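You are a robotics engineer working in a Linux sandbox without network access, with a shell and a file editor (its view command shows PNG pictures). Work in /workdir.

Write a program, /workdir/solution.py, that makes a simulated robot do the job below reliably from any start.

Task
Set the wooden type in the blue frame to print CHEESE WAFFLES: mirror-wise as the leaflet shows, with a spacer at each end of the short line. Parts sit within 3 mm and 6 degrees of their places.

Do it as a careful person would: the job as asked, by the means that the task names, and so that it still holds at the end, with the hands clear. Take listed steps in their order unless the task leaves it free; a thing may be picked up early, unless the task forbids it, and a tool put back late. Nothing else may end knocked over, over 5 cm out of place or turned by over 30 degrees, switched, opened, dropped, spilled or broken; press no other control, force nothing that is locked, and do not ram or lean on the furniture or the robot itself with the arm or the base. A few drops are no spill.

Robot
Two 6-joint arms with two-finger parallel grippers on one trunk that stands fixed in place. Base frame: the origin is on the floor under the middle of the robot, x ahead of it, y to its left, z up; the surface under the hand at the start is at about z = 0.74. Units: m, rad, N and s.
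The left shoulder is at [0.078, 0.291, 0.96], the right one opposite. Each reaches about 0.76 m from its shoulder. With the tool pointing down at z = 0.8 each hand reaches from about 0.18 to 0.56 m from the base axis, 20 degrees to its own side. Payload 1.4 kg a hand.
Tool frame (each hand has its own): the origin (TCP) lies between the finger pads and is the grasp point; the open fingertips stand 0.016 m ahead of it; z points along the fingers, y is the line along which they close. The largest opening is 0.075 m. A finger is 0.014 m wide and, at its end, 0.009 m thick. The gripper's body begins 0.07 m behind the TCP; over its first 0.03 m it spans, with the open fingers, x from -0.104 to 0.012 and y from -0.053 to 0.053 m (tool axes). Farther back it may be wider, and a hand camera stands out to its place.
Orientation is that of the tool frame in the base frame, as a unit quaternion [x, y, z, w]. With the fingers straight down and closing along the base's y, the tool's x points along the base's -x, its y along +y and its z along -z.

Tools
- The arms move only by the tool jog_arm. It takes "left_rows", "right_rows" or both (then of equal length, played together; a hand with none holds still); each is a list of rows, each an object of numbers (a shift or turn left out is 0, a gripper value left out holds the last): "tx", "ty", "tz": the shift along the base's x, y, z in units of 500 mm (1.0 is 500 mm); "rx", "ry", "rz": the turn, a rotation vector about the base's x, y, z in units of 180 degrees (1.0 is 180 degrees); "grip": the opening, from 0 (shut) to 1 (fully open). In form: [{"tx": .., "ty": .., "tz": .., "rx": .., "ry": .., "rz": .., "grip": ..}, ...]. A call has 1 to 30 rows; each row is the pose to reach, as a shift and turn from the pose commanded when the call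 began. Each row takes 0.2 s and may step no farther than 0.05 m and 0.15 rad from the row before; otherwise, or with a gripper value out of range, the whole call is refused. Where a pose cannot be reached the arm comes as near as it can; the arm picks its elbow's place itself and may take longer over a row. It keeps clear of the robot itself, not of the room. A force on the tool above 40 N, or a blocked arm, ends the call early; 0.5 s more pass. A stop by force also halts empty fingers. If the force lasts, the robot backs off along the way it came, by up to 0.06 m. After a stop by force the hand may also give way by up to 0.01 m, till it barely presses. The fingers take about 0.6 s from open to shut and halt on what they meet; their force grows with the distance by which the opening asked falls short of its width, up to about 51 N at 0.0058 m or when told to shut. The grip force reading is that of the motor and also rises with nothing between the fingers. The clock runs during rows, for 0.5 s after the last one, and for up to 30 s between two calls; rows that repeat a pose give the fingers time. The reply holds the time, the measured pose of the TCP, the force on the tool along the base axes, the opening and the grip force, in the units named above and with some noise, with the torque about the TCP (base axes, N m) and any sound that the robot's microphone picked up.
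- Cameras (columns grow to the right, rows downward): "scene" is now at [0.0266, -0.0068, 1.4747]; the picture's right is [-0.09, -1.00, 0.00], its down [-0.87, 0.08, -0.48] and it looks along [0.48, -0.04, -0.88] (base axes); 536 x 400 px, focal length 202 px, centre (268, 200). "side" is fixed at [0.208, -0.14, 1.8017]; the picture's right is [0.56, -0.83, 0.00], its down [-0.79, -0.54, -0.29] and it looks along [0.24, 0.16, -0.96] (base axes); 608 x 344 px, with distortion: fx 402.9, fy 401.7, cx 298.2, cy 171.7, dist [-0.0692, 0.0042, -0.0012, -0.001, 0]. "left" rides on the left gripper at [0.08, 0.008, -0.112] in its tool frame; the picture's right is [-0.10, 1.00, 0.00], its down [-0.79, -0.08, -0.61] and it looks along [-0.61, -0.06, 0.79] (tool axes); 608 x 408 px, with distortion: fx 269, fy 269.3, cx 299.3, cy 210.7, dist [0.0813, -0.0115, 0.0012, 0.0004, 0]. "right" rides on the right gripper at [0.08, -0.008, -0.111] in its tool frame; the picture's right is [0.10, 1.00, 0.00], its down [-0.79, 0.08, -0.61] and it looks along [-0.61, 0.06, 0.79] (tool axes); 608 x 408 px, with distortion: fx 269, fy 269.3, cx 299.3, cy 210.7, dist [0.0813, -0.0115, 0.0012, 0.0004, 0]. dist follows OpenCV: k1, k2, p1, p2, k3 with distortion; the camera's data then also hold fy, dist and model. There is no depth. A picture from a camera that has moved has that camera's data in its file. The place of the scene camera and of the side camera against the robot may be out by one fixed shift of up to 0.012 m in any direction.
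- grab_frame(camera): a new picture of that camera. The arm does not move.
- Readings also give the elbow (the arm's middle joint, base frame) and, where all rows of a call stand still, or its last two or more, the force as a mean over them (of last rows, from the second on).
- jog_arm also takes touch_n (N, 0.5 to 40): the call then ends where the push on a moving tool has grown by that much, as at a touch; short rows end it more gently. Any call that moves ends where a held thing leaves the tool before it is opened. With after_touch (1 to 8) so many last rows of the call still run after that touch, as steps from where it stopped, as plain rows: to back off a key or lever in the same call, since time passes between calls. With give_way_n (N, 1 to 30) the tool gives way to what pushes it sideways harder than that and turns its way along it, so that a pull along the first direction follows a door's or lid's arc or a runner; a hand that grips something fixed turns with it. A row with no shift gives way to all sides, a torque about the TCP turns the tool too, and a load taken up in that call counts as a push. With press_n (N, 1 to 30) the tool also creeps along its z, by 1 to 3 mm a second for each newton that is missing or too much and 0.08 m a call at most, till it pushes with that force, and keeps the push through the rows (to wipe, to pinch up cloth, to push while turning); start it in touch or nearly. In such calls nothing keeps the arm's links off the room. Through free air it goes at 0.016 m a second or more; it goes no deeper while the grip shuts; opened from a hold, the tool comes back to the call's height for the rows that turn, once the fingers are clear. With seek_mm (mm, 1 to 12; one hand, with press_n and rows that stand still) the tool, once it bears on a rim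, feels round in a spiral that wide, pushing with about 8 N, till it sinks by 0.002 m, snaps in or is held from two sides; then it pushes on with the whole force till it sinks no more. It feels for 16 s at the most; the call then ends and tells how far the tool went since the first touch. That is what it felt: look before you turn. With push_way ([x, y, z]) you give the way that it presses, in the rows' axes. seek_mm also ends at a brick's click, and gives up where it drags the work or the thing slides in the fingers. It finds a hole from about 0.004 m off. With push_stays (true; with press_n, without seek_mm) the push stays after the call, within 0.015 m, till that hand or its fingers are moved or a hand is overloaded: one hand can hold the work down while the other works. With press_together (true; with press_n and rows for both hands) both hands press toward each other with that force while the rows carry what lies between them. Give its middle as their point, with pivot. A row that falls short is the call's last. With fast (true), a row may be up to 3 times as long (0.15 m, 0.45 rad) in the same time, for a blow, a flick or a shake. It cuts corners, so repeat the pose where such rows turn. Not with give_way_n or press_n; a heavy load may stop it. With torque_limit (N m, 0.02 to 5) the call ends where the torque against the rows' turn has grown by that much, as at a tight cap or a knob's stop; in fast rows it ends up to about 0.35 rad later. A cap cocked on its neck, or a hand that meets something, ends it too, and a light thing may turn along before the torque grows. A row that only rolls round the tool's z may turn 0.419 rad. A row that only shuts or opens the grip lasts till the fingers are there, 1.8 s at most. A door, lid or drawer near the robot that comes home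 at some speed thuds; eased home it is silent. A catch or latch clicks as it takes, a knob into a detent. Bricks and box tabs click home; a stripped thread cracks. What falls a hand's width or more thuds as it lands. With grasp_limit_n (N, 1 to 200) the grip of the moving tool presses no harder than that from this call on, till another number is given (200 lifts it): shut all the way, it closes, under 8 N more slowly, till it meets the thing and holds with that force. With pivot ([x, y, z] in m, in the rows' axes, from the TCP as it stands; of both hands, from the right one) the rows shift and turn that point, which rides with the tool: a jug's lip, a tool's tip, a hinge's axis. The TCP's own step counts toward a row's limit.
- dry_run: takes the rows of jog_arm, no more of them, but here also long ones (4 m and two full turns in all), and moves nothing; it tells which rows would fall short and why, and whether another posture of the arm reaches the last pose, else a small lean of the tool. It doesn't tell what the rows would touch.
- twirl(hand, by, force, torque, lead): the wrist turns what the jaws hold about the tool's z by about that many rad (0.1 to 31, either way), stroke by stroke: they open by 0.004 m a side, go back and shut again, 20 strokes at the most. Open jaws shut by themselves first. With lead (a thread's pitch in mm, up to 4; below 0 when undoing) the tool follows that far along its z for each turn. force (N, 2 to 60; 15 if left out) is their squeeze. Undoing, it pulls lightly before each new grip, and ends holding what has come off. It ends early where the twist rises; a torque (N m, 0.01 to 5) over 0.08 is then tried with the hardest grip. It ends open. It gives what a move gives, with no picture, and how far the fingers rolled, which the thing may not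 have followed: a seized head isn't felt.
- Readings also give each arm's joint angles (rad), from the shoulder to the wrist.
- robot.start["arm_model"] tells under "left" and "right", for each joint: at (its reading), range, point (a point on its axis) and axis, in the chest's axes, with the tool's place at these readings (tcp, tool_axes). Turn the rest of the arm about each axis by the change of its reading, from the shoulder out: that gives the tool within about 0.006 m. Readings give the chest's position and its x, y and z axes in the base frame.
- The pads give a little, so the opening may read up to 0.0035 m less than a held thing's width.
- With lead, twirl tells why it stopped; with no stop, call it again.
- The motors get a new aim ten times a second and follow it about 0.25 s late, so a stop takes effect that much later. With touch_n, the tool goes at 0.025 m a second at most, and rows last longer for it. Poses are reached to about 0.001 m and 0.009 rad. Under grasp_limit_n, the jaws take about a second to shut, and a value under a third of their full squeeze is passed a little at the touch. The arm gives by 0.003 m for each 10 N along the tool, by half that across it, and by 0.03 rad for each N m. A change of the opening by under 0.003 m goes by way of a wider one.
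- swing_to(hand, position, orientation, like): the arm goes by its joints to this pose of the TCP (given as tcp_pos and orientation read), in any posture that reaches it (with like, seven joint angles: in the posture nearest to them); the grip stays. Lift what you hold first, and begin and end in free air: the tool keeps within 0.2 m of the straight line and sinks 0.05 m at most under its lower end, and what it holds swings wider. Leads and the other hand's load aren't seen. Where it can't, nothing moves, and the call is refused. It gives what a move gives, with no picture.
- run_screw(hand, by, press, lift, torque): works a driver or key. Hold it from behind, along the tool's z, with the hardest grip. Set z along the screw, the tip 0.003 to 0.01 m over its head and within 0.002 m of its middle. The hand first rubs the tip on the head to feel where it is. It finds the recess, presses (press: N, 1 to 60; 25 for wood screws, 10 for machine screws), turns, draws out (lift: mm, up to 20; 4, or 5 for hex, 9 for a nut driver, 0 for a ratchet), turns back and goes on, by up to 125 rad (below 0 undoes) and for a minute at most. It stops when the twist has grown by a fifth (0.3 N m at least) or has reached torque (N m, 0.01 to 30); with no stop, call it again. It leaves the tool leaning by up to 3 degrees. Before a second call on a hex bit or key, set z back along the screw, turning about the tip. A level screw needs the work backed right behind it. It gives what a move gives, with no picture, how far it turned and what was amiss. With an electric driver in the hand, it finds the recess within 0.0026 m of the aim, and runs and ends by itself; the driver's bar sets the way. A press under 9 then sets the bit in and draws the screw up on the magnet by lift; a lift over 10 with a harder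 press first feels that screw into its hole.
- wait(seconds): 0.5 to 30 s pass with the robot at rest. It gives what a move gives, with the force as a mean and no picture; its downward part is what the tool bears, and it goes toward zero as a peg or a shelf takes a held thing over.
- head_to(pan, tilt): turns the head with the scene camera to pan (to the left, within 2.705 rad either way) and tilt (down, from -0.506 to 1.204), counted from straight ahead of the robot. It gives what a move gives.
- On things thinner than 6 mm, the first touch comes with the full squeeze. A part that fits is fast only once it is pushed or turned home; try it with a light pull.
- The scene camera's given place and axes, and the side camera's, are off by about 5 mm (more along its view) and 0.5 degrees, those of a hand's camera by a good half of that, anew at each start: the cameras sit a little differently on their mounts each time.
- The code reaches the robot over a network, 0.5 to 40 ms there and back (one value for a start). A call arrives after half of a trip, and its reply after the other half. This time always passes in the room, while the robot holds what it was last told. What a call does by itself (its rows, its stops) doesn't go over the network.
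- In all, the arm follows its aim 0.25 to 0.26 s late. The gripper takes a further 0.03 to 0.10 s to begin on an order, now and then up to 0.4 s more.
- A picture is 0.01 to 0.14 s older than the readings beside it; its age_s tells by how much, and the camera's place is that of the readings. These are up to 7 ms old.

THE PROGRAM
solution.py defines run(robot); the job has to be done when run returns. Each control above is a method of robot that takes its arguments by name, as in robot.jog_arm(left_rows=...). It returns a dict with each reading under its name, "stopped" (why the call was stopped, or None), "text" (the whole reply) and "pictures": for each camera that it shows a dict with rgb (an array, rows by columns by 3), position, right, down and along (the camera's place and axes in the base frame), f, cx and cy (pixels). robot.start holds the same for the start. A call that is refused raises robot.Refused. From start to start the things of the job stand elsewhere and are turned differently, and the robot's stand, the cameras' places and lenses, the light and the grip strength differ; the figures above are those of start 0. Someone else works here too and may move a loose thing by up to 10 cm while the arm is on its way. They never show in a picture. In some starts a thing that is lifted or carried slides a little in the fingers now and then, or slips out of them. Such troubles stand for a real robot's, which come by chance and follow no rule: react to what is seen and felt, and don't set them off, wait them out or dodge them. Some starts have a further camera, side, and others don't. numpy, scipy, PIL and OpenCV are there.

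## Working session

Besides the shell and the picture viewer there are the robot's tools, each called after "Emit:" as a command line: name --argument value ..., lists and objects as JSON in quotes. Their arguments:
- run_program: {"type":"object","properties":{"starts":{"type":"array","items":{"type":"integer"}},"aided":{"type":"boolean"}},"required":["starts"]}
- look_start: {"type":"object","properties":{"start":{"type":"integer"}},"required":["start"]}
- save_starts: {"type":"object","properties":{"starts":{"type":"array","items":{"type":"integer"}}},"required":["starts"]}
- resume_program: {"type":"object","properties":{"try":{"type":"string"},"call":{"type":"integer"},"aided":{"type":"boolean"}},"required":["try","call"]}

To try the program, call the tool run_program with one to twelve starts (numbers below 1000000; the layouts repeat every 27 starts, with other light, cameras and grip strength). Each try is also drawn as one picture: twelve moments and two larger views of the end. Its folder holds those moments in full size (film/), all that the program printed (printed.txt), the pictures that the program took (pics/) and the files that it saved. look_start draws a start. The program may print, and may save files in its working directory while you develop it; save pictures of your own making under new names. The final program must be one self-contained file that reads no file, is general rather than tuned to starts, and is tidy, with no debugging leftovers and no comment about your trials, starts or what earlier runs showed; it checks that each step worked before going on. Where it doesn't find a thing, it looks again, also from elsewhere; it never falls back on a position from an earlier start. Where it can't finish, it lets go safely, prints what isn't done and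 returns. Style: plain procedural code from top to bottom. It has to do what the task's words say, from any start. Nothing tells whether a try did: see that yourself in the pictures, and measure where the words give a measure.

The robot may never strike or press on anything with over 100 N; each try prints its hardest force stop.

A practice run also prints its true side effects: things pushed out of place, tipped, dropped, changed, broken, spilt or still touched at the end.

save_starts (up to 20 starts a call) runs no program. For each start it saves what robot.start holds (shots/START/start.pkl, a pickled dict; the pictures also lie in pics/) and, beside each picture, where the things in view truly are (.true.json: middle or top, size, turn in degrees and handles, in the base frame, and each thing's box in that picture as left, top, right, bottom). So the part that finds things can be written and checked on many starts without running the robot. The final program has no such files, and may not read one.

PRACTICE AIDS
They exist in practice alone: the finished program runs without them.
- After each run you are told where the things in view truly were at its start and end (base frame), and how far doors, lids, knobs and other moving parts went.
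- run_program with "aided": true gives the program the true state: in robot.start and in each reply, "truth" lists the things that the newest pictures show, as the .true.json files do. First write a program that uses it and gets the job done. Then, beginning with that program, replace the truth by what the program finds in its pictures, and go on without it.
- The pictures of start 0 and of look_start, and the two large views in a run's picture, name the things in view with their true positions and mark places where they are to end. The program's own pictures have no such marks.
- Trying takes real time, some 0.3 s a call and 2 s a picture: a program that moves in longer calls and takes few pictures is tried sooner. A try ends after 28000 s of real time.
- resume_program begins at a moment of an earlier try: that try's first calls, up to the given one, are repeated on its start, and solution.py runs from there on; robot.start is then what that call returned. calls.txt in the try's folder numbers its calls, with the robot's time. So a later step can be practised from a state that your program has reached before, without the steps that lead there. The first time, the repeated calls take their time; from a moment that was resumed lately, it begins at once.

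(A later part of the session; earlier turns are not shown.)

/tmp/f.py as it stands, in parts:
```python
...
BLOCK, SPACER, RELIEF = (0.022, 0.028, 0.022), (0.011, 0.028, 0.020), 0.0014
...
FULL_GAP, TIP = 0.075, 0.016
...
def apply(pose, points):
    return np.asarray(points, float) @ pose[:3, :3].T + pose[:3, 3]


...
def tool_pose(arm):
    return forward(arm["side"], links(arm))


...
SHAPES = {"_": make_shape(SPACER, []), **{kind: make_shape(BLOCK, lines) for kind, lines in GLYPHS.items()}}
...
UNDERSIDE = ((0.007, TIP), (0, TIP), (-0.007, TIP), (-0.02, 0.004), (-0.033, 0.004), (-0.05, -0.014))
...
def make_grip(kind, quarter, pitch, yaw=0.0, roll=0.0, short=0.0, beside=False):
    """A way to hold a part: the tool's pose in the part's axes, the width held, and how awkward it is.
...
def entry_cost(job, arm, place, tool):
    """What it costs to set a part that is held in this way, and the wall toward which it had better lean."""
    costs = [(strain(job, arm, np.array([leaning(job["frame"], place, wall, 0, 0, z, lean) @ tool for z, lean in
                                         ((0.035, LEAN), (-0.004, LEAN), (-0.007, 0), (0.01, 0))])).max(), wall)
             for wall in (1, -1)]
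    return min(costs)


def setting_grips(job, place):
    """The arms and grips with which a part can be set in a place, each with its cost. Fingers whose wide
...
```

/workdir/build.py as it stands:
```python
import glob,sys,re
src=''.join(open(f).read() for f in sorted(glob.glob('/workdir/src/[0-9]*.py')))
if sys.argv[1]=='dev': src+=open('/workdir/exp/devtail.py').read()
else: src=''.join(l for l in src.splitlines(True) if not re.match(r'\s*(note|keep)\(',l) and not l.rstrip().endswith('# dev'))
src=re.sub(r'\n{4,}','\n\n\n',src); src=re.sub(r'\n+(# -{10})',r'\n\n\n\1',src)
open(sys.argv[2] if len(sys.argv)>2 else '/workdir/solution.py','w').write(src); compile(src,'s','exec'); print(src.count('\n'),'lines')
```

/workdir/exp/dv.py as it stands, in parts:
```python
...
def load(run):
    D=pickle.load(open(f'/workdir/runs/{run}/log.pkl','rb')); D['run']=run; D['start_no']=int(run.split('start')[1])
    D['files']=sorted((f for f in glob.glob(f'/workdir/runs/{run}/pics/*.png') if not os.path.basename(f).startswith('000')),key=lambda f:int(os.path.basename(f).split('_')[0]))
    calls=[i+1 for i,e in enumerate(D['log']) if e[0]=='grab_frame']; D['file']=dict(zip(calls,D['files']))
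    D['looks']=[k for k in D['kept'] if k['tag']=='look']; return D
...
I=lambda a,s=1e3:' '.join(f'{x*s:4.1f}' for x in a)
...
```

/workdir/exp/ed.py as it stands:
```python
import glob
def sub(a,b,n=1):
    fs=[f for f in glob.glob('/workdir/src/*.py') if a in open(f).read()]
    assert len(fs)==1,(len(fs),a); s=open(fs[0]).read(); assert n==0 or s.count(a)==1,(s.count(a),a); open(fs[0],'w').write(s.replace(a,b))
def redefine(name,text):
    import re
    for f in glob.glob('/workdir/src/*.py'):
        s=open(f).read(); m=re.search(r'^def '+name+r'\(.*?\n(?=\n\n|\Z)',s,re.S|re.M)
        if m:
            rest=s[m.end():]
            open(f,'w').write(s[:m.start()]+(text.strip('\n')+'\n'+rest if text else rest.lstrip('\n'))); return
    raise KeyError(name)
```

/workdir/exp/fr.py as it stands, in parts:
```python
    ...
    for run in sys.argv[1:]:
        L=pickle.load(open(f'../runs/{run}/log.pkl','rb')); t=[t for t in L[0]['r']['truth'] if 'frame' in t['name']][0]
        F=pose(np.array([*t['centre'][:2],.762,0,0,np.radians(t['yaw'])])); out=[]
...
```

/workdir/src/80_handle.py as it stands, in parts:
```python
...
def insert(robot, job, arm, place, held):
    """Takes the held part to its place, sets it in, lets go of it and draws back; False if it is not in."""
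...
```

View /workdir/view/b.png

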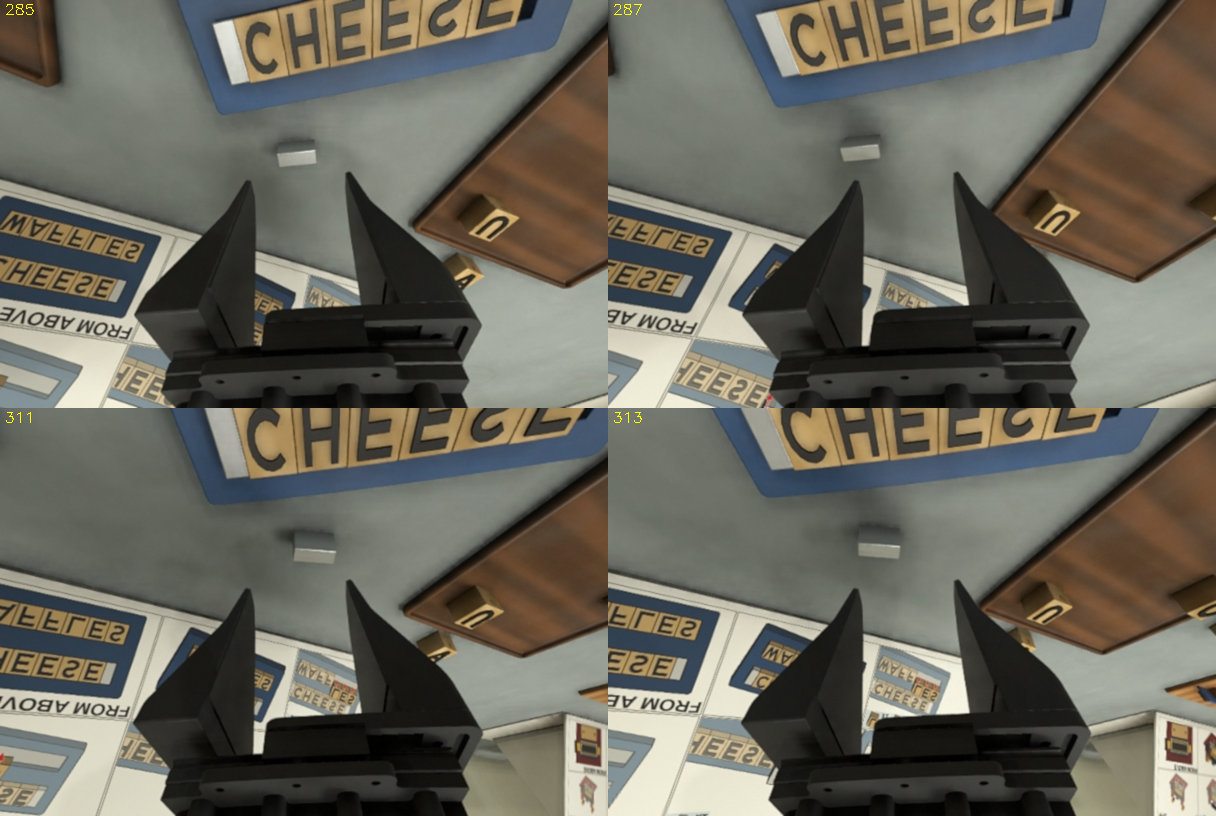

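View /workdir/view/a.png

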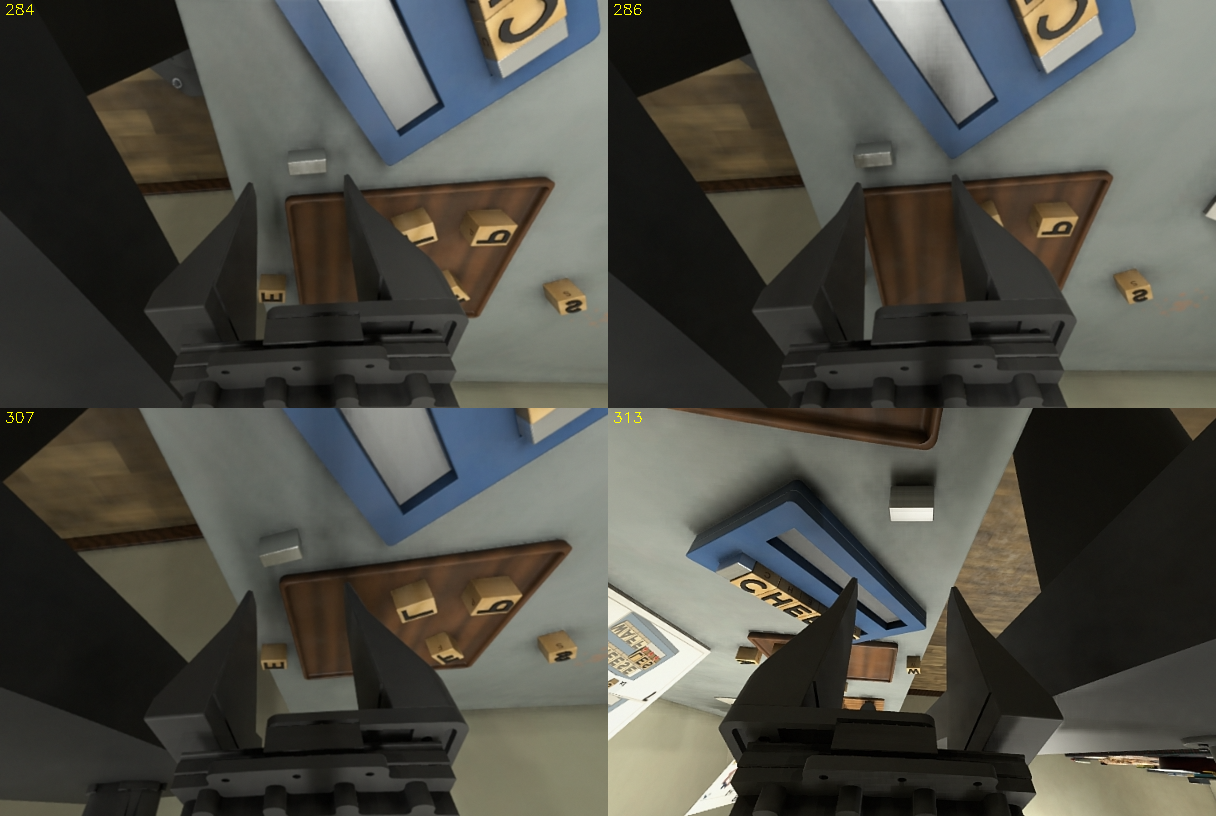

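```bash
cd /workdir/exp; ls ../runs | sed 's/_start.*//' | uniq -c | tail -14; cat devtail.py; cat > z50.py <<'E'
from dv import *
for kind in '_E':
  for beside in (False,True):
    for quarter in (0,2):
      for pitch in (-0.42,-0.28,-0.14,0,0.15,0.3):
        g=make_grip(kind,quarter,pitch,beside=beside); T=g['tool']; sz=SHAPES[kind]['size']
        tip=apply(T,[(-.007,0,TIP),(.007,0,TIP)]); st=apply(T,[(-.007,0,.004),(-.033,0,.004)])
        lo,hi=sorted(tip[:,0]); ov=min(hi,sz[0]/2)-max(lo,-sz[0]/2)
        print(kind,beside,quarter,pitch,'cost %.2f'%g['cost'],'tip x',I(tip[:,0]),'z',I(tip[:,2]),'overlap %.1f'%(ov*1e3),'step x',I(st[:,0]),'z',I(st[:,2]))
E
python3 z50.py
```

```text
     12 023
      2 024
      2 025
     12 026
     12 027
      1 028
     12 029
     12 030
     12 031
     12 032
      2 033
      1 034
      1 035
     12 036


# ---- development harness
import copy as _copy, pickle as _pickle, time as _time, os as _os, traceback as _tb
np.set_printoptions(precision=4, suppress=True, linewidth=220, legacy='1.25')
_LOG, _KEPT, _CLOCK = [], [], [0, 0.0]
_NOTES = open('notes.txt', 'w')
def note(*a):
    print(f"[{_CLOCK[0]} {_CLOCK[1]:.0f}s]", *[round(float(x), 4) if isinstance(x, (float, np.floating)) else x for x in a], flush=True, file=_NOTES)
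def keep(tag, **k):
    if 'pic' in k: k['pic'] = {a: b for a, b in k['pic'].items() if a not in ('rgb', 'free')}
    if 'job' in k: k['job'] = {a: b for a, b in k['job'].items() if a not in ('ground', 'off_trays', 'arms', 'dice')}
    _KEPT.append(dict(_copy.deepcopy(k), tag=tag, call=_CLOCK[0]))
class _Rec:
    def __init__(s, r): s.r = r; s.start = r.start; s.Refused = r.Refused
    def __getattr__(s, n):
        def f(**k):
            _CLOCK[0] += 1
            try: out = getattr(s.r, n)(**k)
            except s.Refused as e:
                _LOG.append((n, k, str(e))); note('REFUSED', n, e); raise
            _CLOCK[1] = out.get('time_s', _CLOCK[1])
            _LOG.append((n, k, dict({a: b for a, b in out.items() if a != 'text'}, pictures={c: {a: b for a, b in p.items() if a != 'rgb'} for c, p in out.get('pictures', {}).items()})))
            if out.get('stopped'): note('STOPPED', n, out['stopped'])
            return out
        return f
_run = run
def run(robot):
    t = _time.process_time()
    try: _run(_Rec(robot))
    finally:
        note('cpu', _time.process_time() - t)
        if not _os.environ.get('REPLAY'): _pickle.dump(dict(start=robot.start, log=_LOG, kept=_KEPT), open('log.pkl', 'wb'))
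_ False 0 -0.42 cost 0.29 tip x  7.9 -4.9 z 17.2 11.5 overlap 10.4 step x  3.0 26.8 z 28.2 38.8
_ False 0 -0.28 cost 0.20 tip x  6.6 -6.8 z 15.6 11.8 overlap 11.0 step x  3.3 28.3 z 27.2 34.3
_ False 0 -0.14 cost 0.10 tip x  5.1 -8.8 z 13.9 12.0 overlap 10.6 step x  3.4 29.2 z 25.8 29.4
_ False 0 0 cost 0.00 tip x  2.9 -11.1 z 12.2 12.2 overlap 8.4 step x  2.9 28.9 z 24.2 24.2
_ False 0 0.15 cost 0.15 tip x  1.2 -12.7 z 12.1 14.2 overlap 6.7 step x  3.0 28.7 z 24.0 20.1
_ False 0 0.3 cost 0.30 tip x -0.9 -14.3 z 12.0 16.2 overlap 4.6 step x  2.6 27.5 z 23.5 15.8
_ False 2 -0.42 cost 0.29 tip x -7.9  4.9 z 17.2 11.5 overlap 10.4 step x -3.0 -26.8 z 28.2 38.8
_ False 2 -0.28 cost 0.20 tip x -6.6  6.8 z 15.6 11.8 overlap 11.0 step x -3.3 -28.3 z 27.2 34.3
_ False 2 -0.14 cost 0.10 tip x -5.1  8.8 z 13.9 12.0 overlap 10.6 step x -3.4 -29.2 z 25.8 29.4
_ False 2 0 cost 0.00 tip x -2.9 11.1 z 12.2 12.2 overlap 8.4 step x -2.9 -28.9 z 24.2 24.2
_ False 2 0.15 cost 0.15 tip x -1.2 12.7 z 12.1 14.2 overlap 6.7 step x -3.0 -28.7 z 24.0 20.1
_ False 2 0.3 cost 0.30 tip x  0.9 14.3 z 12.0 16.2 overlap 4.6 step x -2.6 -27.5 z 23.5 15.8
_ True 0 -0.42 cost 0.60 tip x  2.8 -10.0 z 17.2 11.5 overlap 8.3 step x -2.1 21.7 z 28.2 38.8
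_ True 0 -0.28 cost 0.51 tip x  1.4 -12.1 z 15.6 11.8 overlap 6.9 step x -1.9 23.1 z 27.2 34.3
_ True 0 -0.14 cost 0.43 tip x -0.5 -14.4 z 13.9 12.0 overlap 5.0 step x -2.2 23.6 z 25.8 29.4
_ True 0 0 cost 0.38 tip x -3.4 -17.4 z 12.2 12.2 overlap 2.1 step x -3.4 22.6 z 24.2 24.2
_ True 0 0.15 cost 0.59 tip x -6.2 -20.1 z 12.1 14.2 overlap -0.7 step x -4.4 21.3 z 24.0 20.1
_ True 0 0.3 cost 0.85 tip x -10.1 -23.4 z 12.0 16.2 overlap -4.6 step x -6.5 18.3 z 23.5 15.8
_ True 2 -0.42 cost 0.60 tip x -13.0 -0.2 z 17.2 11.5 overlap 5.3 step x -8.1 -31.9 z 28.2 38.8
_ True 2 -0.28 cost 0.51 tip x -11.8  1.6 z 15.6 11.8 overlap 7.1 step x -8.5 -33.5 z 27.2 34.3
_ True 2 -0.14 cost 0.43 tip x -10.7  3.1 z 13.9 12.0 overlap 8.6 step x -9.0 -34.8 z 25.8 29.4
_ True 2 0 cost 0.38 tip x -9.3  4.7 z 12.2 12.2 overlap 10.2 step x -9.3 -35.3 z 24.2 24.2
_ True 2 0.15 cost 0.59 tip x -8.6  5.3 z 12.1 14.2 overlap 10.8 step x -10.4 -36.1 z 24.0 20.1
_ True 2 0.3 cost 0.85 tip x -8.2  5.2 z 12.0 16.2 overlap 10.7 step x -11.8 -36.6 z 23.5 15.8
E False 0 -0.42 cost 0.29 tip x  7.9 -4.9 z 18.2 12.5 overlap 12.8 step x  3.0 26.7 z 29.2 39.8
E False 0 -0.28 cost 0.20 tip x  6.7 -6.8 z 16.6 12.8 overlap 13.5 step x  3.4 28.3 z 28.2 35.3
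E False 0 -0.14 cost 0.10 tip x  5.2 -8.7 z 14.9 13.0 overlap 13.9 step x  3.5 29.3 z 26.8 30.4
E False 0 0 cost 0.00 tip x  3.2 -10.8 z 13.2 13.2 overlap 14.0 step x  3.2 29.2 z 25.2 25.2
E False 0 0.15 cost 0.15 tip x  1.5 -12.3 z 13.1 15.2 overlap 12.5 step x  3.3 29.0 z 25.0 21.1
E False 0 0.3 cost 0.30 tip x -0.1 -13.5 z 13.0 17.2 overlap 10.9 step x  3.4 28.2 z 24.5 16.8
E False 2 -0.42 cost 0.29 tip x -7.9  4.9 z 18.2 12.5 overlap 12.8 step x -3.0 -26.7 z 29.2 39.8
E False 2 -0.28 cost 0.20 tip x -6.7  6.8 z 16.6 12.8 overlap 13.5 step x -3.4 -28.3 z 28.2 35.3
E False 2 -0.14 cost 0.10 tip x -5.2  8.7 z 14.9 13.0 overlap 13.9 step x -3.5 -29.3 z 26.8 30.4
E False 2 0 cost 0.00 tip x -3.2 10.8 z 13.2 13.2 overlap 14.0 step x -3.2 -29.2 z 25.2 25.2
E False 2 0.15 cost 0.15 tip x -1.5 12.3 z 13.1 15.2 overlap 12.5 step x -3.3 -29.0 z 25.0 21.1
E False 2 0.3 cost 0.30 tip x  0.1 13.5 z 13.0 17.2 overlap 10.9 step x -3.4 -28.2 z 24.5 16.8
E True 0 -0.42 cost 0.29 tip x  7.9 -4.9 z 18.2 12.5 overlap 12.8 step x  3.0 26.7 z 29.2 39.8
E True 0 -0.28 cost 0.20 tip x  6.7 -6.8 z 16.6 12.8 overlap 13.5 step x  3.4 28.3 z 28.2 35.3
E True 0 -0.14 cost 0.10 tip x  5.2 -8.7 z 14.9 13.0 overlap 13.9 step x  3.5 29.3 z 26.8 30.4
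E True 0 0 cost 0.03 tip x  2.7 -11.3 z 13.2 13.2 overlap 13.7 step x  2.7 28.7 z 25.2 25.2
E True 0 0.15 cost 0.24 tip x -0.0 -13.9 z 13.1 15.2 overlap 11.0 step x  1.8 27.5 z 25.0 21.1
E True 0 0.3 cost 0.47 tip x -3.0 -16.4 z 13.0 17.2 overlap 8.0 step x  0.6 25.4 z 24.5 16.8
E True 2 -0.42 cost 0.29 tip x -7.9  4.9 z 18.2 12.5 overlap 12.8 step x -3.0 -26.7 z 29.2 39.8
E True 2 -0.28 cost 0.20 tip x -6.7  6.8 z 16.6 12.8 overlap 13.5 step x -3.4 -28.3 z 28.2 35.3
E True 2 -0.14 cost 0.10 tip x -5.2  8.7 z 14.9 13.0 overlap 13.9 step x -3.5 -29.3 z 26.8 30.4
E True 2 0 cost 0.03 tip x -3.7 10.3 z 13.2 13.2 overlap 14.0 step x -3.7 -29.7 z 25.2 25.2
E True 2 0.15 cost 0.24 tip x -3.1 10.8 z 13.1 15.2 overlap 13.8 step x -4.9 -30.6 z 25.0 21.1
E True 2 0.3 cost 0.47 tip x -2.7 10.7 z 13.0 17.2 overlap 13.4 step x -6.3 -31.1 z 24.5 16.8
```

```bash
cd /workdir/exp; cat > z51.py <<'E'
from dv import *
import re,collections
rows=[]
for run in sorted(os.listdir('../runs')):
    if run[:3] not in sys.argv[1:] or not os.path.exists(f'../runs/{run}/log.pkl'): continue
    D=pickle.load(open(f'../runs/{run}/log.pkl','rb'))
    hov={k['call']:k for k in D['kept'] if k['tag']=='fit' and k['stage']=='hover'}
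    L=[(int(m[1]),m[2].strip()) for l in open(f'../runs/{run}/notes.txt') if (m:=re.match(r'\[(\d+) \d+s\] (.*)',l))]
    idx=[i for i,(c,t) in enumerate(L) if t.startswith('PLAN')]+[len(L)]
    for a,b in zip(idx,idx[1:]):
        c,t=L[a]; w=t.split()
        if w[1]!='_' : continue
        seg=L[a+1:b]; g=[x for x in seg if x[1].startswith('gripped')]
        if not g: continue
        k=[hov[x] for x in hov if c<x<=g[0][0]]
        if not k: continue
        k=k[0]; T=tool_pose(k['arm']); P=k['guess']
        # tip centre relative to the spacer along the tool's horizontal x
        hx=T[:3,0]*(1,1,0); hx/=np.linalg.norm(hx)
        off=(P[:3,3]-apply(T,(0,0,TIP)))@hx
        nums=re.findall(r'-?\d+\.?\d*',t[t.index('['):])
        fl=[float(x[1].split()[1]) for x in seg if x[1].startswith('FLOOR')]
        he=[x[1] for x in seg if x[1].startswith('held')]
        piv=float(re.findall(r'-?\d+\.?\d*',he[0][he[0].index('['):])[4]) if he and '[' in he[0] else np.nan
        bad=any(x[1].startswith('BADGRIP') for x in seg); notin=sum(x[1].startswith('NOT IN') for x in seg)
        rows.append((w[3],float(nums[0]),round(float(nums[2]),2),off*1e3,fl[0] if fl else np.nan,float(g[0][1].split()[1]),piv,bad,notin,run,c,w[2]))
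G=collections.defaultdict(list)
for r in rows:
    if r[0]=='True': G[(r[1],r[2])].append(r)
for key in sorted(G):
    print('pitch',key[0],'cost',key[1],len(G[key]))
    for r in sorted(G[key],key=lambda r:r[3]):
        if len(G[key])<0 or r[7] or r[8] or abs(r[6])>60 or key[1] in (0.38,0.43,0.59,0.85): print('    off %.1f floor %.1f gap %.1f pivot %.0f'%r[3:7],'BAD' if r[7] else '','NOTIN'*r[8],*r[9:])
    f=np.array([r[4] for r in G[key]]); print('   offs',np.percentile([r[3] for r in G[key]],(10,50,90)),'floor',np.nanpercentile(f,(10,50,90)) if np.isfinite(f).any() else '')
E
python3 z51.py 026 027 029 030 031 036 023 020 019
```

```text
pitch -24.0 cost 0.29 8
    off 3.3 floor nan gap 51.1 pivot nan BAD  026_start353 80 left
   offs [0.03 2.63 4.9 ] floor [0.76 1.4  4.04]
pitch -24.0 cost 0.58 13
    off -6.5 floor nan gap 26.9 pivot 40  NOTINNOTINNOTIN 023_start272 276 left
    off -5.4 floor nan gap 27.0 pivot 64   020_start252 338 left
    off -4.0 floor nan gap 50.7 pivot nan BAD  020_start245 280 left
    off -3.7 floor nan gap 26.8 pivot 80   019_start238 285 left
    off -3.3 floor nan gap 50.7 pivot nan BAD  020_start245 295 left
    off -2.9 floor nan gap 27.1 pivot 79   020_start246 247 left
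    off -2.8 floor nan gap 34.4 pivot nan BAD  019_start218 287 left
    off -2.2 floor nan gap 26.9 pivot -68   020_start244 300 left
    off 9.3 floor nan gap 26.4 pivot 92  NOTIN 023_start285 300 right
   offs [-6.39 -3.28  6.64] floor 
pitch -24.0 cost 0.6 21
    off -7.1 floor 0.7 gap 26.8 pivot -88   030_start604 285 left
    off -5.6 floor 0.4 gap 26.7 pivot 104   029_start550 301 left
    off -5.4 floor 1.6 gap 26.8 pivot 74   030_start577 291 left
    off -4.5 floor 0.3 gap 27.1 pivot 71   030_start549 313 left
    off -3.8 floor nan gap 26.9 pivot 72   030_start541 260 left
    off -2.4 floor nan gap 27.9 pivot -76   036_start714 329 left
    off -2.3 floor nan gap 27.1 pivot -44  NOTINNOTINNOTIN 030_start552 309 left
    off 5.0 floor 5.1 gap 28.1 pivot nan BAD  030_start582 319 right
    off 5.6 floor nan gap 26.6 pivot 68   030_start546 243 right
   offs [-5.61 -2.38  6.83] floor [0.34 1.6  6.24]
pitch -24.0 cost 0.64 7
    off 6.6 floor nan gap 27.0 pivot 180  NOTINNOTINNOTIN 026_start366 308 right
    off 9.1 floor nan gap 26.8 pivot -8  NOTIN 027_start450 339 right
   offs [1.68 6.95 8.76] floor 
pitch -16.0 cost 0.2 8
    off -2.8 floor -0.1 gap 26.8 pivot 66   029_start542 72 left
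   offs [-3.   -1.88 -0.11] floor [0.  0.4 0.8]
pitch -16.0 cost 0.49 4
    off -4.7 floor nan gap 26.7 pivot 69   023_start266 256 left
    off 5.0 floor nan gap 26.9 pivot -84   019_start240 296 right
   offs [-4.96  0.16  5.21] floor 
pitch -16.0 cost 0.51 6
   offs [-9.43 -0.6   7.29] floor [0.35 4.05 5.05]
pitch -16.0 cost 0.55 8
    off -11.0 floor nan gap 27.0 pivot 3  NOTINNOTINNOTIN 027_start450 294 left
    off -5.2 floor nan gap 26.6 pivot 23  NOTIN 026_start396 694 left
    off -5.0 floor nan gap 26.8 pivot 53  NOTIN 026_start369 292 left
    off -3.8 floor nan gap 27.1 pivot 111  NOTINNOTINNOTIN 027_start477 309 left
    off -3.5 floor nan gap 26.5 pivot -40  NOTIN 027_start504 248 left
    off -3.5 floor nan gap 26.4 pivot 86   026_start423 352 left
    off -2.1 floor nan gap 27.0 pivot 51  NOTIN 027_start531 259 left
    off 5.3 floor nan gap 27.0 pivot -84   026_start356 251 right
   offs [-6.92 -3.64  0.12] floor 
pitch -8.0 cost 0.1 15
    off -3.6 floor nan gap 26.7 pivot 89   030_start541 70 right
    off -1.9 floor 0.9 gap 26.8 pivot -165   030_start546 70 left
    off -0.3 floor 3.7 gap 27.1 pivot -76   036_start761 70 left
   offs [-3.46 -1.85 -0.29] floor [1.5  2.7  3.46]
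pitch -8.0 cost 0.41 7
    off -7.6 floor nan gap 26.9 pivot 81   020_start254 254 left
    off 8.6 floor nan gap 26.7 pivot 66   023_start261 350 left
   offs [-10.25  -5.56   0.49] floor 
pitch -8.0 cost 0.43 4
    off -7.1 floor 1.3 gap 26.9 pivot 41   030_start551 265 left
    off -6.4 floor 0.3 gap 27.0 pivot 81   036_start723 287 left
    off -4.7 floor -1.7 gap 26.5 pivot 59   029_start561 282 left
    off -4.0 floor 0.1 gap 26.7 pivot 81   031_start641 254 left
   offs [-6.88 -5.55 -4.18] floor [-1.16  0.2   1.  ]
pitch -8.0 cost 0.47 5
    off -8.7 floor nan gap 26.8 pivot 64   027_start383 546 left
    off -4.2 floor nan gap 26.8 pivot 106   027_start410 282 left
   offs [-8.54 -8.03 -4.38] floor 
pitch 0.0 cost 0.0 62
    off -7.5 floor 0.0 gap 27.1 pivot 145   036_start717 72 right
    off -5.6 floor 0.4 gap 26.7 pivot 77   029_start555 72 right
    off -5.2 floor 2.1 gap 26.8 pivot 61   036_start720 72 left
    off -4.1 floor nan gap 26.7 pivot 111   019_start222 68 right
    off -3.6 floor 3.2 gap 26.6 pivot 73   031_start643 72 right
    off -2.9 floor 2.3 gap 0.0 pivot nan BAD  029_start585 72 left
    off -2.5 floor 1.3 gap 26.9 pivot 113   030_start549 72 right
    off -2.2 floor 2.2 gap 27.0 pivot 64   030_start582 72 right
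    off -2.1 floor 2.9 gap 26.8 pivot 64   030_start604 70 right
    off -1.9 floor nan gap 26.8 pivot 163   030_start548 70 right
    off -1.3 floor 3.5 gap 27.0 pivot 62   036_start723 68 right
   offs [-7.07 -3.55 -1.37] floor [0.76 2.5  4.6 ]
pitch 0.0 cost 0.36 16
    off -7.9 floor nan gap 26.7 pivot -80   019_start242 304 left
    off -7.7 floor nan gap 27.0 pivot 81   020_start256 308 left
    off 0.2 floor nan gap 19.1 pivot nan BAD  020_start259 690 right
    off 0.4 floor nan gap 19.1 pivot nan BAD  020_start259 803 right
    off 2.4 floor nan gap 26.7 pivot -88   023_start286 264 right
    off 3.0 floor nan gap 26.8 pivot 132   023_start272 319 right
    off 3.0 floor nan gap 26.7 pivot -60   020_start257 281 right
    off 3.2 floor nan gap 26.8 pivot -67   023_start340 262 right
    off 4.4 floor nan gap 26.7 pivot -67   019_start232 349 right
    off 4.8 floor nan gap 26.6 pivot -115   023_start268 341 right
    off 8.4 floor nan gap 26.8 pivot -87   023_start313 278 right
   offs [-7.82  2.97  4.57] floor 
pitch 0.0 cost 0.38 20
    off -11.2 floor 3.5 gap 26.7 pivot 90   029_start545 273 left
    off -11.1 floor 2.7 gap 26.8 pivot 68   031_start634 325 left
    off -10.3 floor 3.6 gap 0.0 pivot nan BAD  036_start707 281 left
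    off -10.3 floor nan gap 26.7 pivot 86   029_start540 281 left
    off -9.8 floor 4.3 gap 26.8 pivot 166   036_start761 285 left
    off -9.5 floor 6.6 gap 0.7 pivot nan BAD  036_start734 280 left
    off -8.6 floor nan gap 26.6 pivot 82   030_start548 241 left
    off -7.9 floor 2.5 gap 26.5 pivot 64   031_start647 278 left
    off -4.5 floor nan gap 26.9 pivot 41   031_start640 347 right
    off 1.3 floor 2.2 gap 27.0 pivot -132   029_start565 361 right
    off 1.4 floor 4.3 gap 26.9 pivot -108   031_start635 291 right
    off 2.3 floor 1.9 gap 27.0 pivot -80   029_start542 305 right
    off 3.1 floor 2.7 gap 26.9 pivot -3   029_start547 296 right
    off 3.5 floor 1.2 gap 26.8 pivot -51   036_start704 325 right
    off 3.6 floor 4.2 gap 27.1 pivot -143   031_start638 316 right
    off 3.8 floor nan gap 26.6 pivot -66   029_start556 281 right
    off 4.4 floor 2.4 gap 26.8 pivot -109   036_start727 368 right
    off 4.8 floor nan gap 26.7 pivot -62   029_start583 281 right
    off 5.4 floor nan gap 26.9 pivot -93   036_start718 284 right
    off 6.2 floor nan gap 27.2 pivot -100   036_start745 283 right
   offs [-10.42   1.32   4.88] floor [1.96 2.7  4.3 ]
pitch 0.0 cost 0.44 7
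    off 2.8 floor nan gap 26.9 pivot -65   027_start407 298 right
    off 4.0 floor nan gap 27.1 pivot -92   026_start394 266 right
    off 4.7 floor nan gap 27.0 pivot -154   027_start403 326 right
    off 6.6 floor nan gap 26.6 pivot -60  NOTINNOTINNOTIN 027_start448 285 right
   offs [2.15 2.78 5.49] floor 
pitch 9.0 cost 0.15 5
    off -3.9 floor nan gap 27.0 pivot -136   019_start216 68 right
   offs [-9.26 -5.65 -4.5 ] floor 
pitch 9.0 cost 0.57 1
   offs [3.65 3.65 3.65] floor 
pitch 9.0 cost 0.59 1
    off 1.3 floor nan gap 26.8 pivot -12  NOTIN 030_start552 360 left
   offs [1.26 1.26 1.26] floor 
pitch 9.0 cost 0.66 2
    off 2.8 floor nan gap 26.9 pivot -112  NOTINNOTINNOTIN 026_start367 298 right
   offs [2.84 2.99 3.14] floor 
pitch 17.0 cost 0.3 13
    off -12.0 floor nan gap 35.0 pivot nan BAD  020_start260 70 right
   offs [-11.5   -7.89  -5.93] floor [13. 13. 13.]
pitch 17.0 cost 0.8 1
    off -12.9 floor nan gap 26.6 pivot -6  NOTINNOTINNOTIN 020_start248 247 right
   offs [-12.92 -12.92 -12.92] floor 
```

```bash
cd /workdir; PYTHONPATH=exp python3 - <<'E'
from ed import *
redefine('setting_grips','''def setting_grips(job, place):
    """The arms and grips with which a part can be set in a place, each with its cost. Fingers whose wide
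    side dips over the neighbour may graze it, and tips that barely overlap the part may miss it."""
    ways, half_width = [], SHAPES[place["kind"]]["size"][0] / 2
    for arm, quarter, pitch in itertools.product(job["arms"], (0, 2), (-0.42, -0.28, -0.14, 0, 0.15, 0.3)):
        grip = make_grip(place["kind"], quarter, pitch, beside=place["index"] > 0)
        (tip, _, _), (x, _, z) = apply(grip["tool"], np.insert(UNDERSIDE, 1, 0, axis=1)[[1, 4]])
        grazing = place["index"] > 0 and x > 0 and z < BLOCK[2] + 0.002
        risk = grazing + 130 * max(abs(tip) - half_width - 0.001, 0)
        ways.append((grip["cost"] + 1.5 * (entry_cost(job, arm, place, grip["tool"])[0] + risk), arm, grip))
    return [way for way in ways if np.isfinite(way[0])]
''')
E
cd exp; python3 - <<'E'
from dv import *
D=pickle.load(open('../runs/036_start707/log.pkl','rb'))
k=[k for k in D['kept'] if k['tag']=='fit' and k['stage']=='hover' and k['call']==285][0]
job=dict(k['job']); a=k['arm']; job['arms']=[a,a['other']]
for pl in (job['places'][0],job['places'][7],job['places'][8],job['places'][9]):
    print(pl['name'],[(round(c,2),arm['name'][0],int(np.degrees(np.arcsin(g['tool'][2,0])).round()),round(apply(g['tool'],(0,0,TIP))[0]*1e3,1)) for c,arm,g in sorted(setting_grips(job,pl),key=lambda w:w[0])[:9]])
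E
cd ..; sed -n '/^\[30[0-9] /,/^\[33[0-9] /p' runs/036_start714/notes.txt | cut -c1-160; sed -n '/^\[55[0-9] /,/^\[58[0-9] /p' runs/036_start714/notes.txt | cut -c1-160
```

```text
spacer (place 1 of CHEESE) [(0.0, 'r', 0, -4.1), (0.0, 'r', 0, 4.1), (0.1, 'l', -8, -1.8), (0.1, 'r', -8, -1.8), (0.1, 'r', -8, 1.8), (0.15, 'r', 9, -5.7), (0.15, 'r', 9, 5.7), (0.2, 'l', -16, -0.1), (0.2, 'r', -16, -0.1)]
spacer (place 8 of CHEESE) [(0.51, 'l', -16, -5.3), (0.6, 'l', -24, -3.6), (0.62, 'l', -8, -7.4), (0.8, 'r', -24, -6.6), (1.14, 'l', 0, -10.4), (1.36, 'r', -16, -5.1), (2.75, 'r', 0, -10.4), (3.23, 'r', -8, -3.8), (3.39, 'l', 9, -13.2)]
W (place 1 of WAFFLES) [(0.0, 'r', 0, -3.8), (0.0, 'r', 0, 3.8), (0.1, 'l', -8, -1.7), (0.1, 'r', -8, -1.7), (0.1, 'r', -8, 1.7), (0.15, 'r', 9, -5.4), (0.15, 'r', 9, 5.4), (0.2, 'l', -16, -0.1), (0.2, 'r', -16, -0.1)]
A (place 2 of WAFFLES) [(0.03, 'l', 0, -4.3), (0.03, 'r', 0, -4.3), (0.03, 'r', 0, 3.3), (0.1, 'l', -8, -1.7), (0.1, 'r', -8, -1.7), (0.1, 'r', -8, 1.7), (0.2, 'l', -16, -0.1), (0.2, 'r', -16, 0.1), (0.22, 'r', -16, -0.1)]
[300 563s]    settle [ 1.6 -1.2  1.4 -5.1 -7.7  0.3]
[301 565s]    settle [  3.3  -0.5   2.5   0.9 -12.6  -0.4]
[302 566s]    settle [-0.  -0.2  1.3  0.9  2.2  0.1]
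[305 571s]   gripped 26.9 [-0.5 -0.   1.4  1.6  4.1  0.1]
[309 579s]   held 0.87 [-0.5  0.   1.4  3.5 20.   0.9]
[309 579s]   frame [ 0.3 -0.  -1.6  2.6  4.  -0.1]
[310 582s]    edge -8.2 -4.7 -0.2
[311 584s]    edge -7.1 -3.5 -9.6
[312 586s]    edge -6.2 -3.1 -8.2
[313 590s]    edge -6.2 -0.7 -5.1
[314 592s]    edge -7.0 -2.6 -5.2
[315 595s]    edge -10.9 -3.2 17.1
[315 595s]   NOT IN
[318 598s]   held 0.88 [-0.1 -0.   2.5  4.6 23.2  1.8]
[318 598s]   frame [-0.6 -0.3 -1.9  3.4  5.1 -0.1]
[319 601s]    edge -7.6 -5.9 0.2
[320 604s]    edge -6.2 -4.5 -9.5
[321 606s]    edge -5.8 -1.5 -8.0
[322 610s]    edge -5.6 1.3 -10.7
[323 611s]    edge -6.7 -0.6 -11.2
[324 614s]    edge 1.3 -1.9 -9.9
[325 616s]    edge 0.7 -1.4 -11.8
[326 617s]   let go [ 0.6  0.3 -1.1  2.8 -1.1  0. ]
[329 621s]   in place E 0.96 -0.8 0.0
[329 621s] PLAN _ left True 1.5931 [-24.   0.] 0.5994 [0.5541 0.2289]
[332 626s]   pinpoint 0.86 [   2.    2.   -3. -160.]
[550 1018s]    settle [ 1.5 -0.4  0.1 -1.2 -2.6 -0.9]
[551 1019s]    settle [ 0.4 -0.1  0.3 -1.7 -4.  -0.9]
[554 1023s]   gripped 26.7 [-0.7  0.3  1.   0.1  1.6 -0.9]
[558 1030s]   held 0.87 [ 0.7 -0.2  1.  -5.  -3.9  0.7]
[558 1030s]   frame None
[564 1042s]    edge -7.2 -2.7 2.5
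[565 1044s]    edge -8.2 1.5 -4.0
[566 1046s]    edge -6.9 5.5 -3.2
[567 1052s]    edge -10.5 0.1 19.3
[567 1052s]   NOT IN
[570 1055s]   held 0.86 [ 0.8 -0.3  1.5 -8.   1.9  1.8]
[570 1055s]   frame None
[576 1065s]    edge -6.2 -3.5 3.6
[577 1068s]    edge -6.3 -2.4 -9.9
[578 1070s]    edge -5.7 0.3 -10.1
[579 1074s]    edge -5.8 1.9 -11.8
[580 1076s]    edge -6.2 -0.4 -12.8
```

```bash
cd /workdir; python3 build.py final /tmp/f.py && python3 exp/lint.py /tmp/f.py; python3 build.py dev; cp -r src src_037; df -h /workdir | tail -1
```

```text
1731 lines
unused top []
unused keys []
long []
no doc ['turn', 'blend', 'look']
1802 lines
/dev/vda        252G  6.3G   75G   8% /
```

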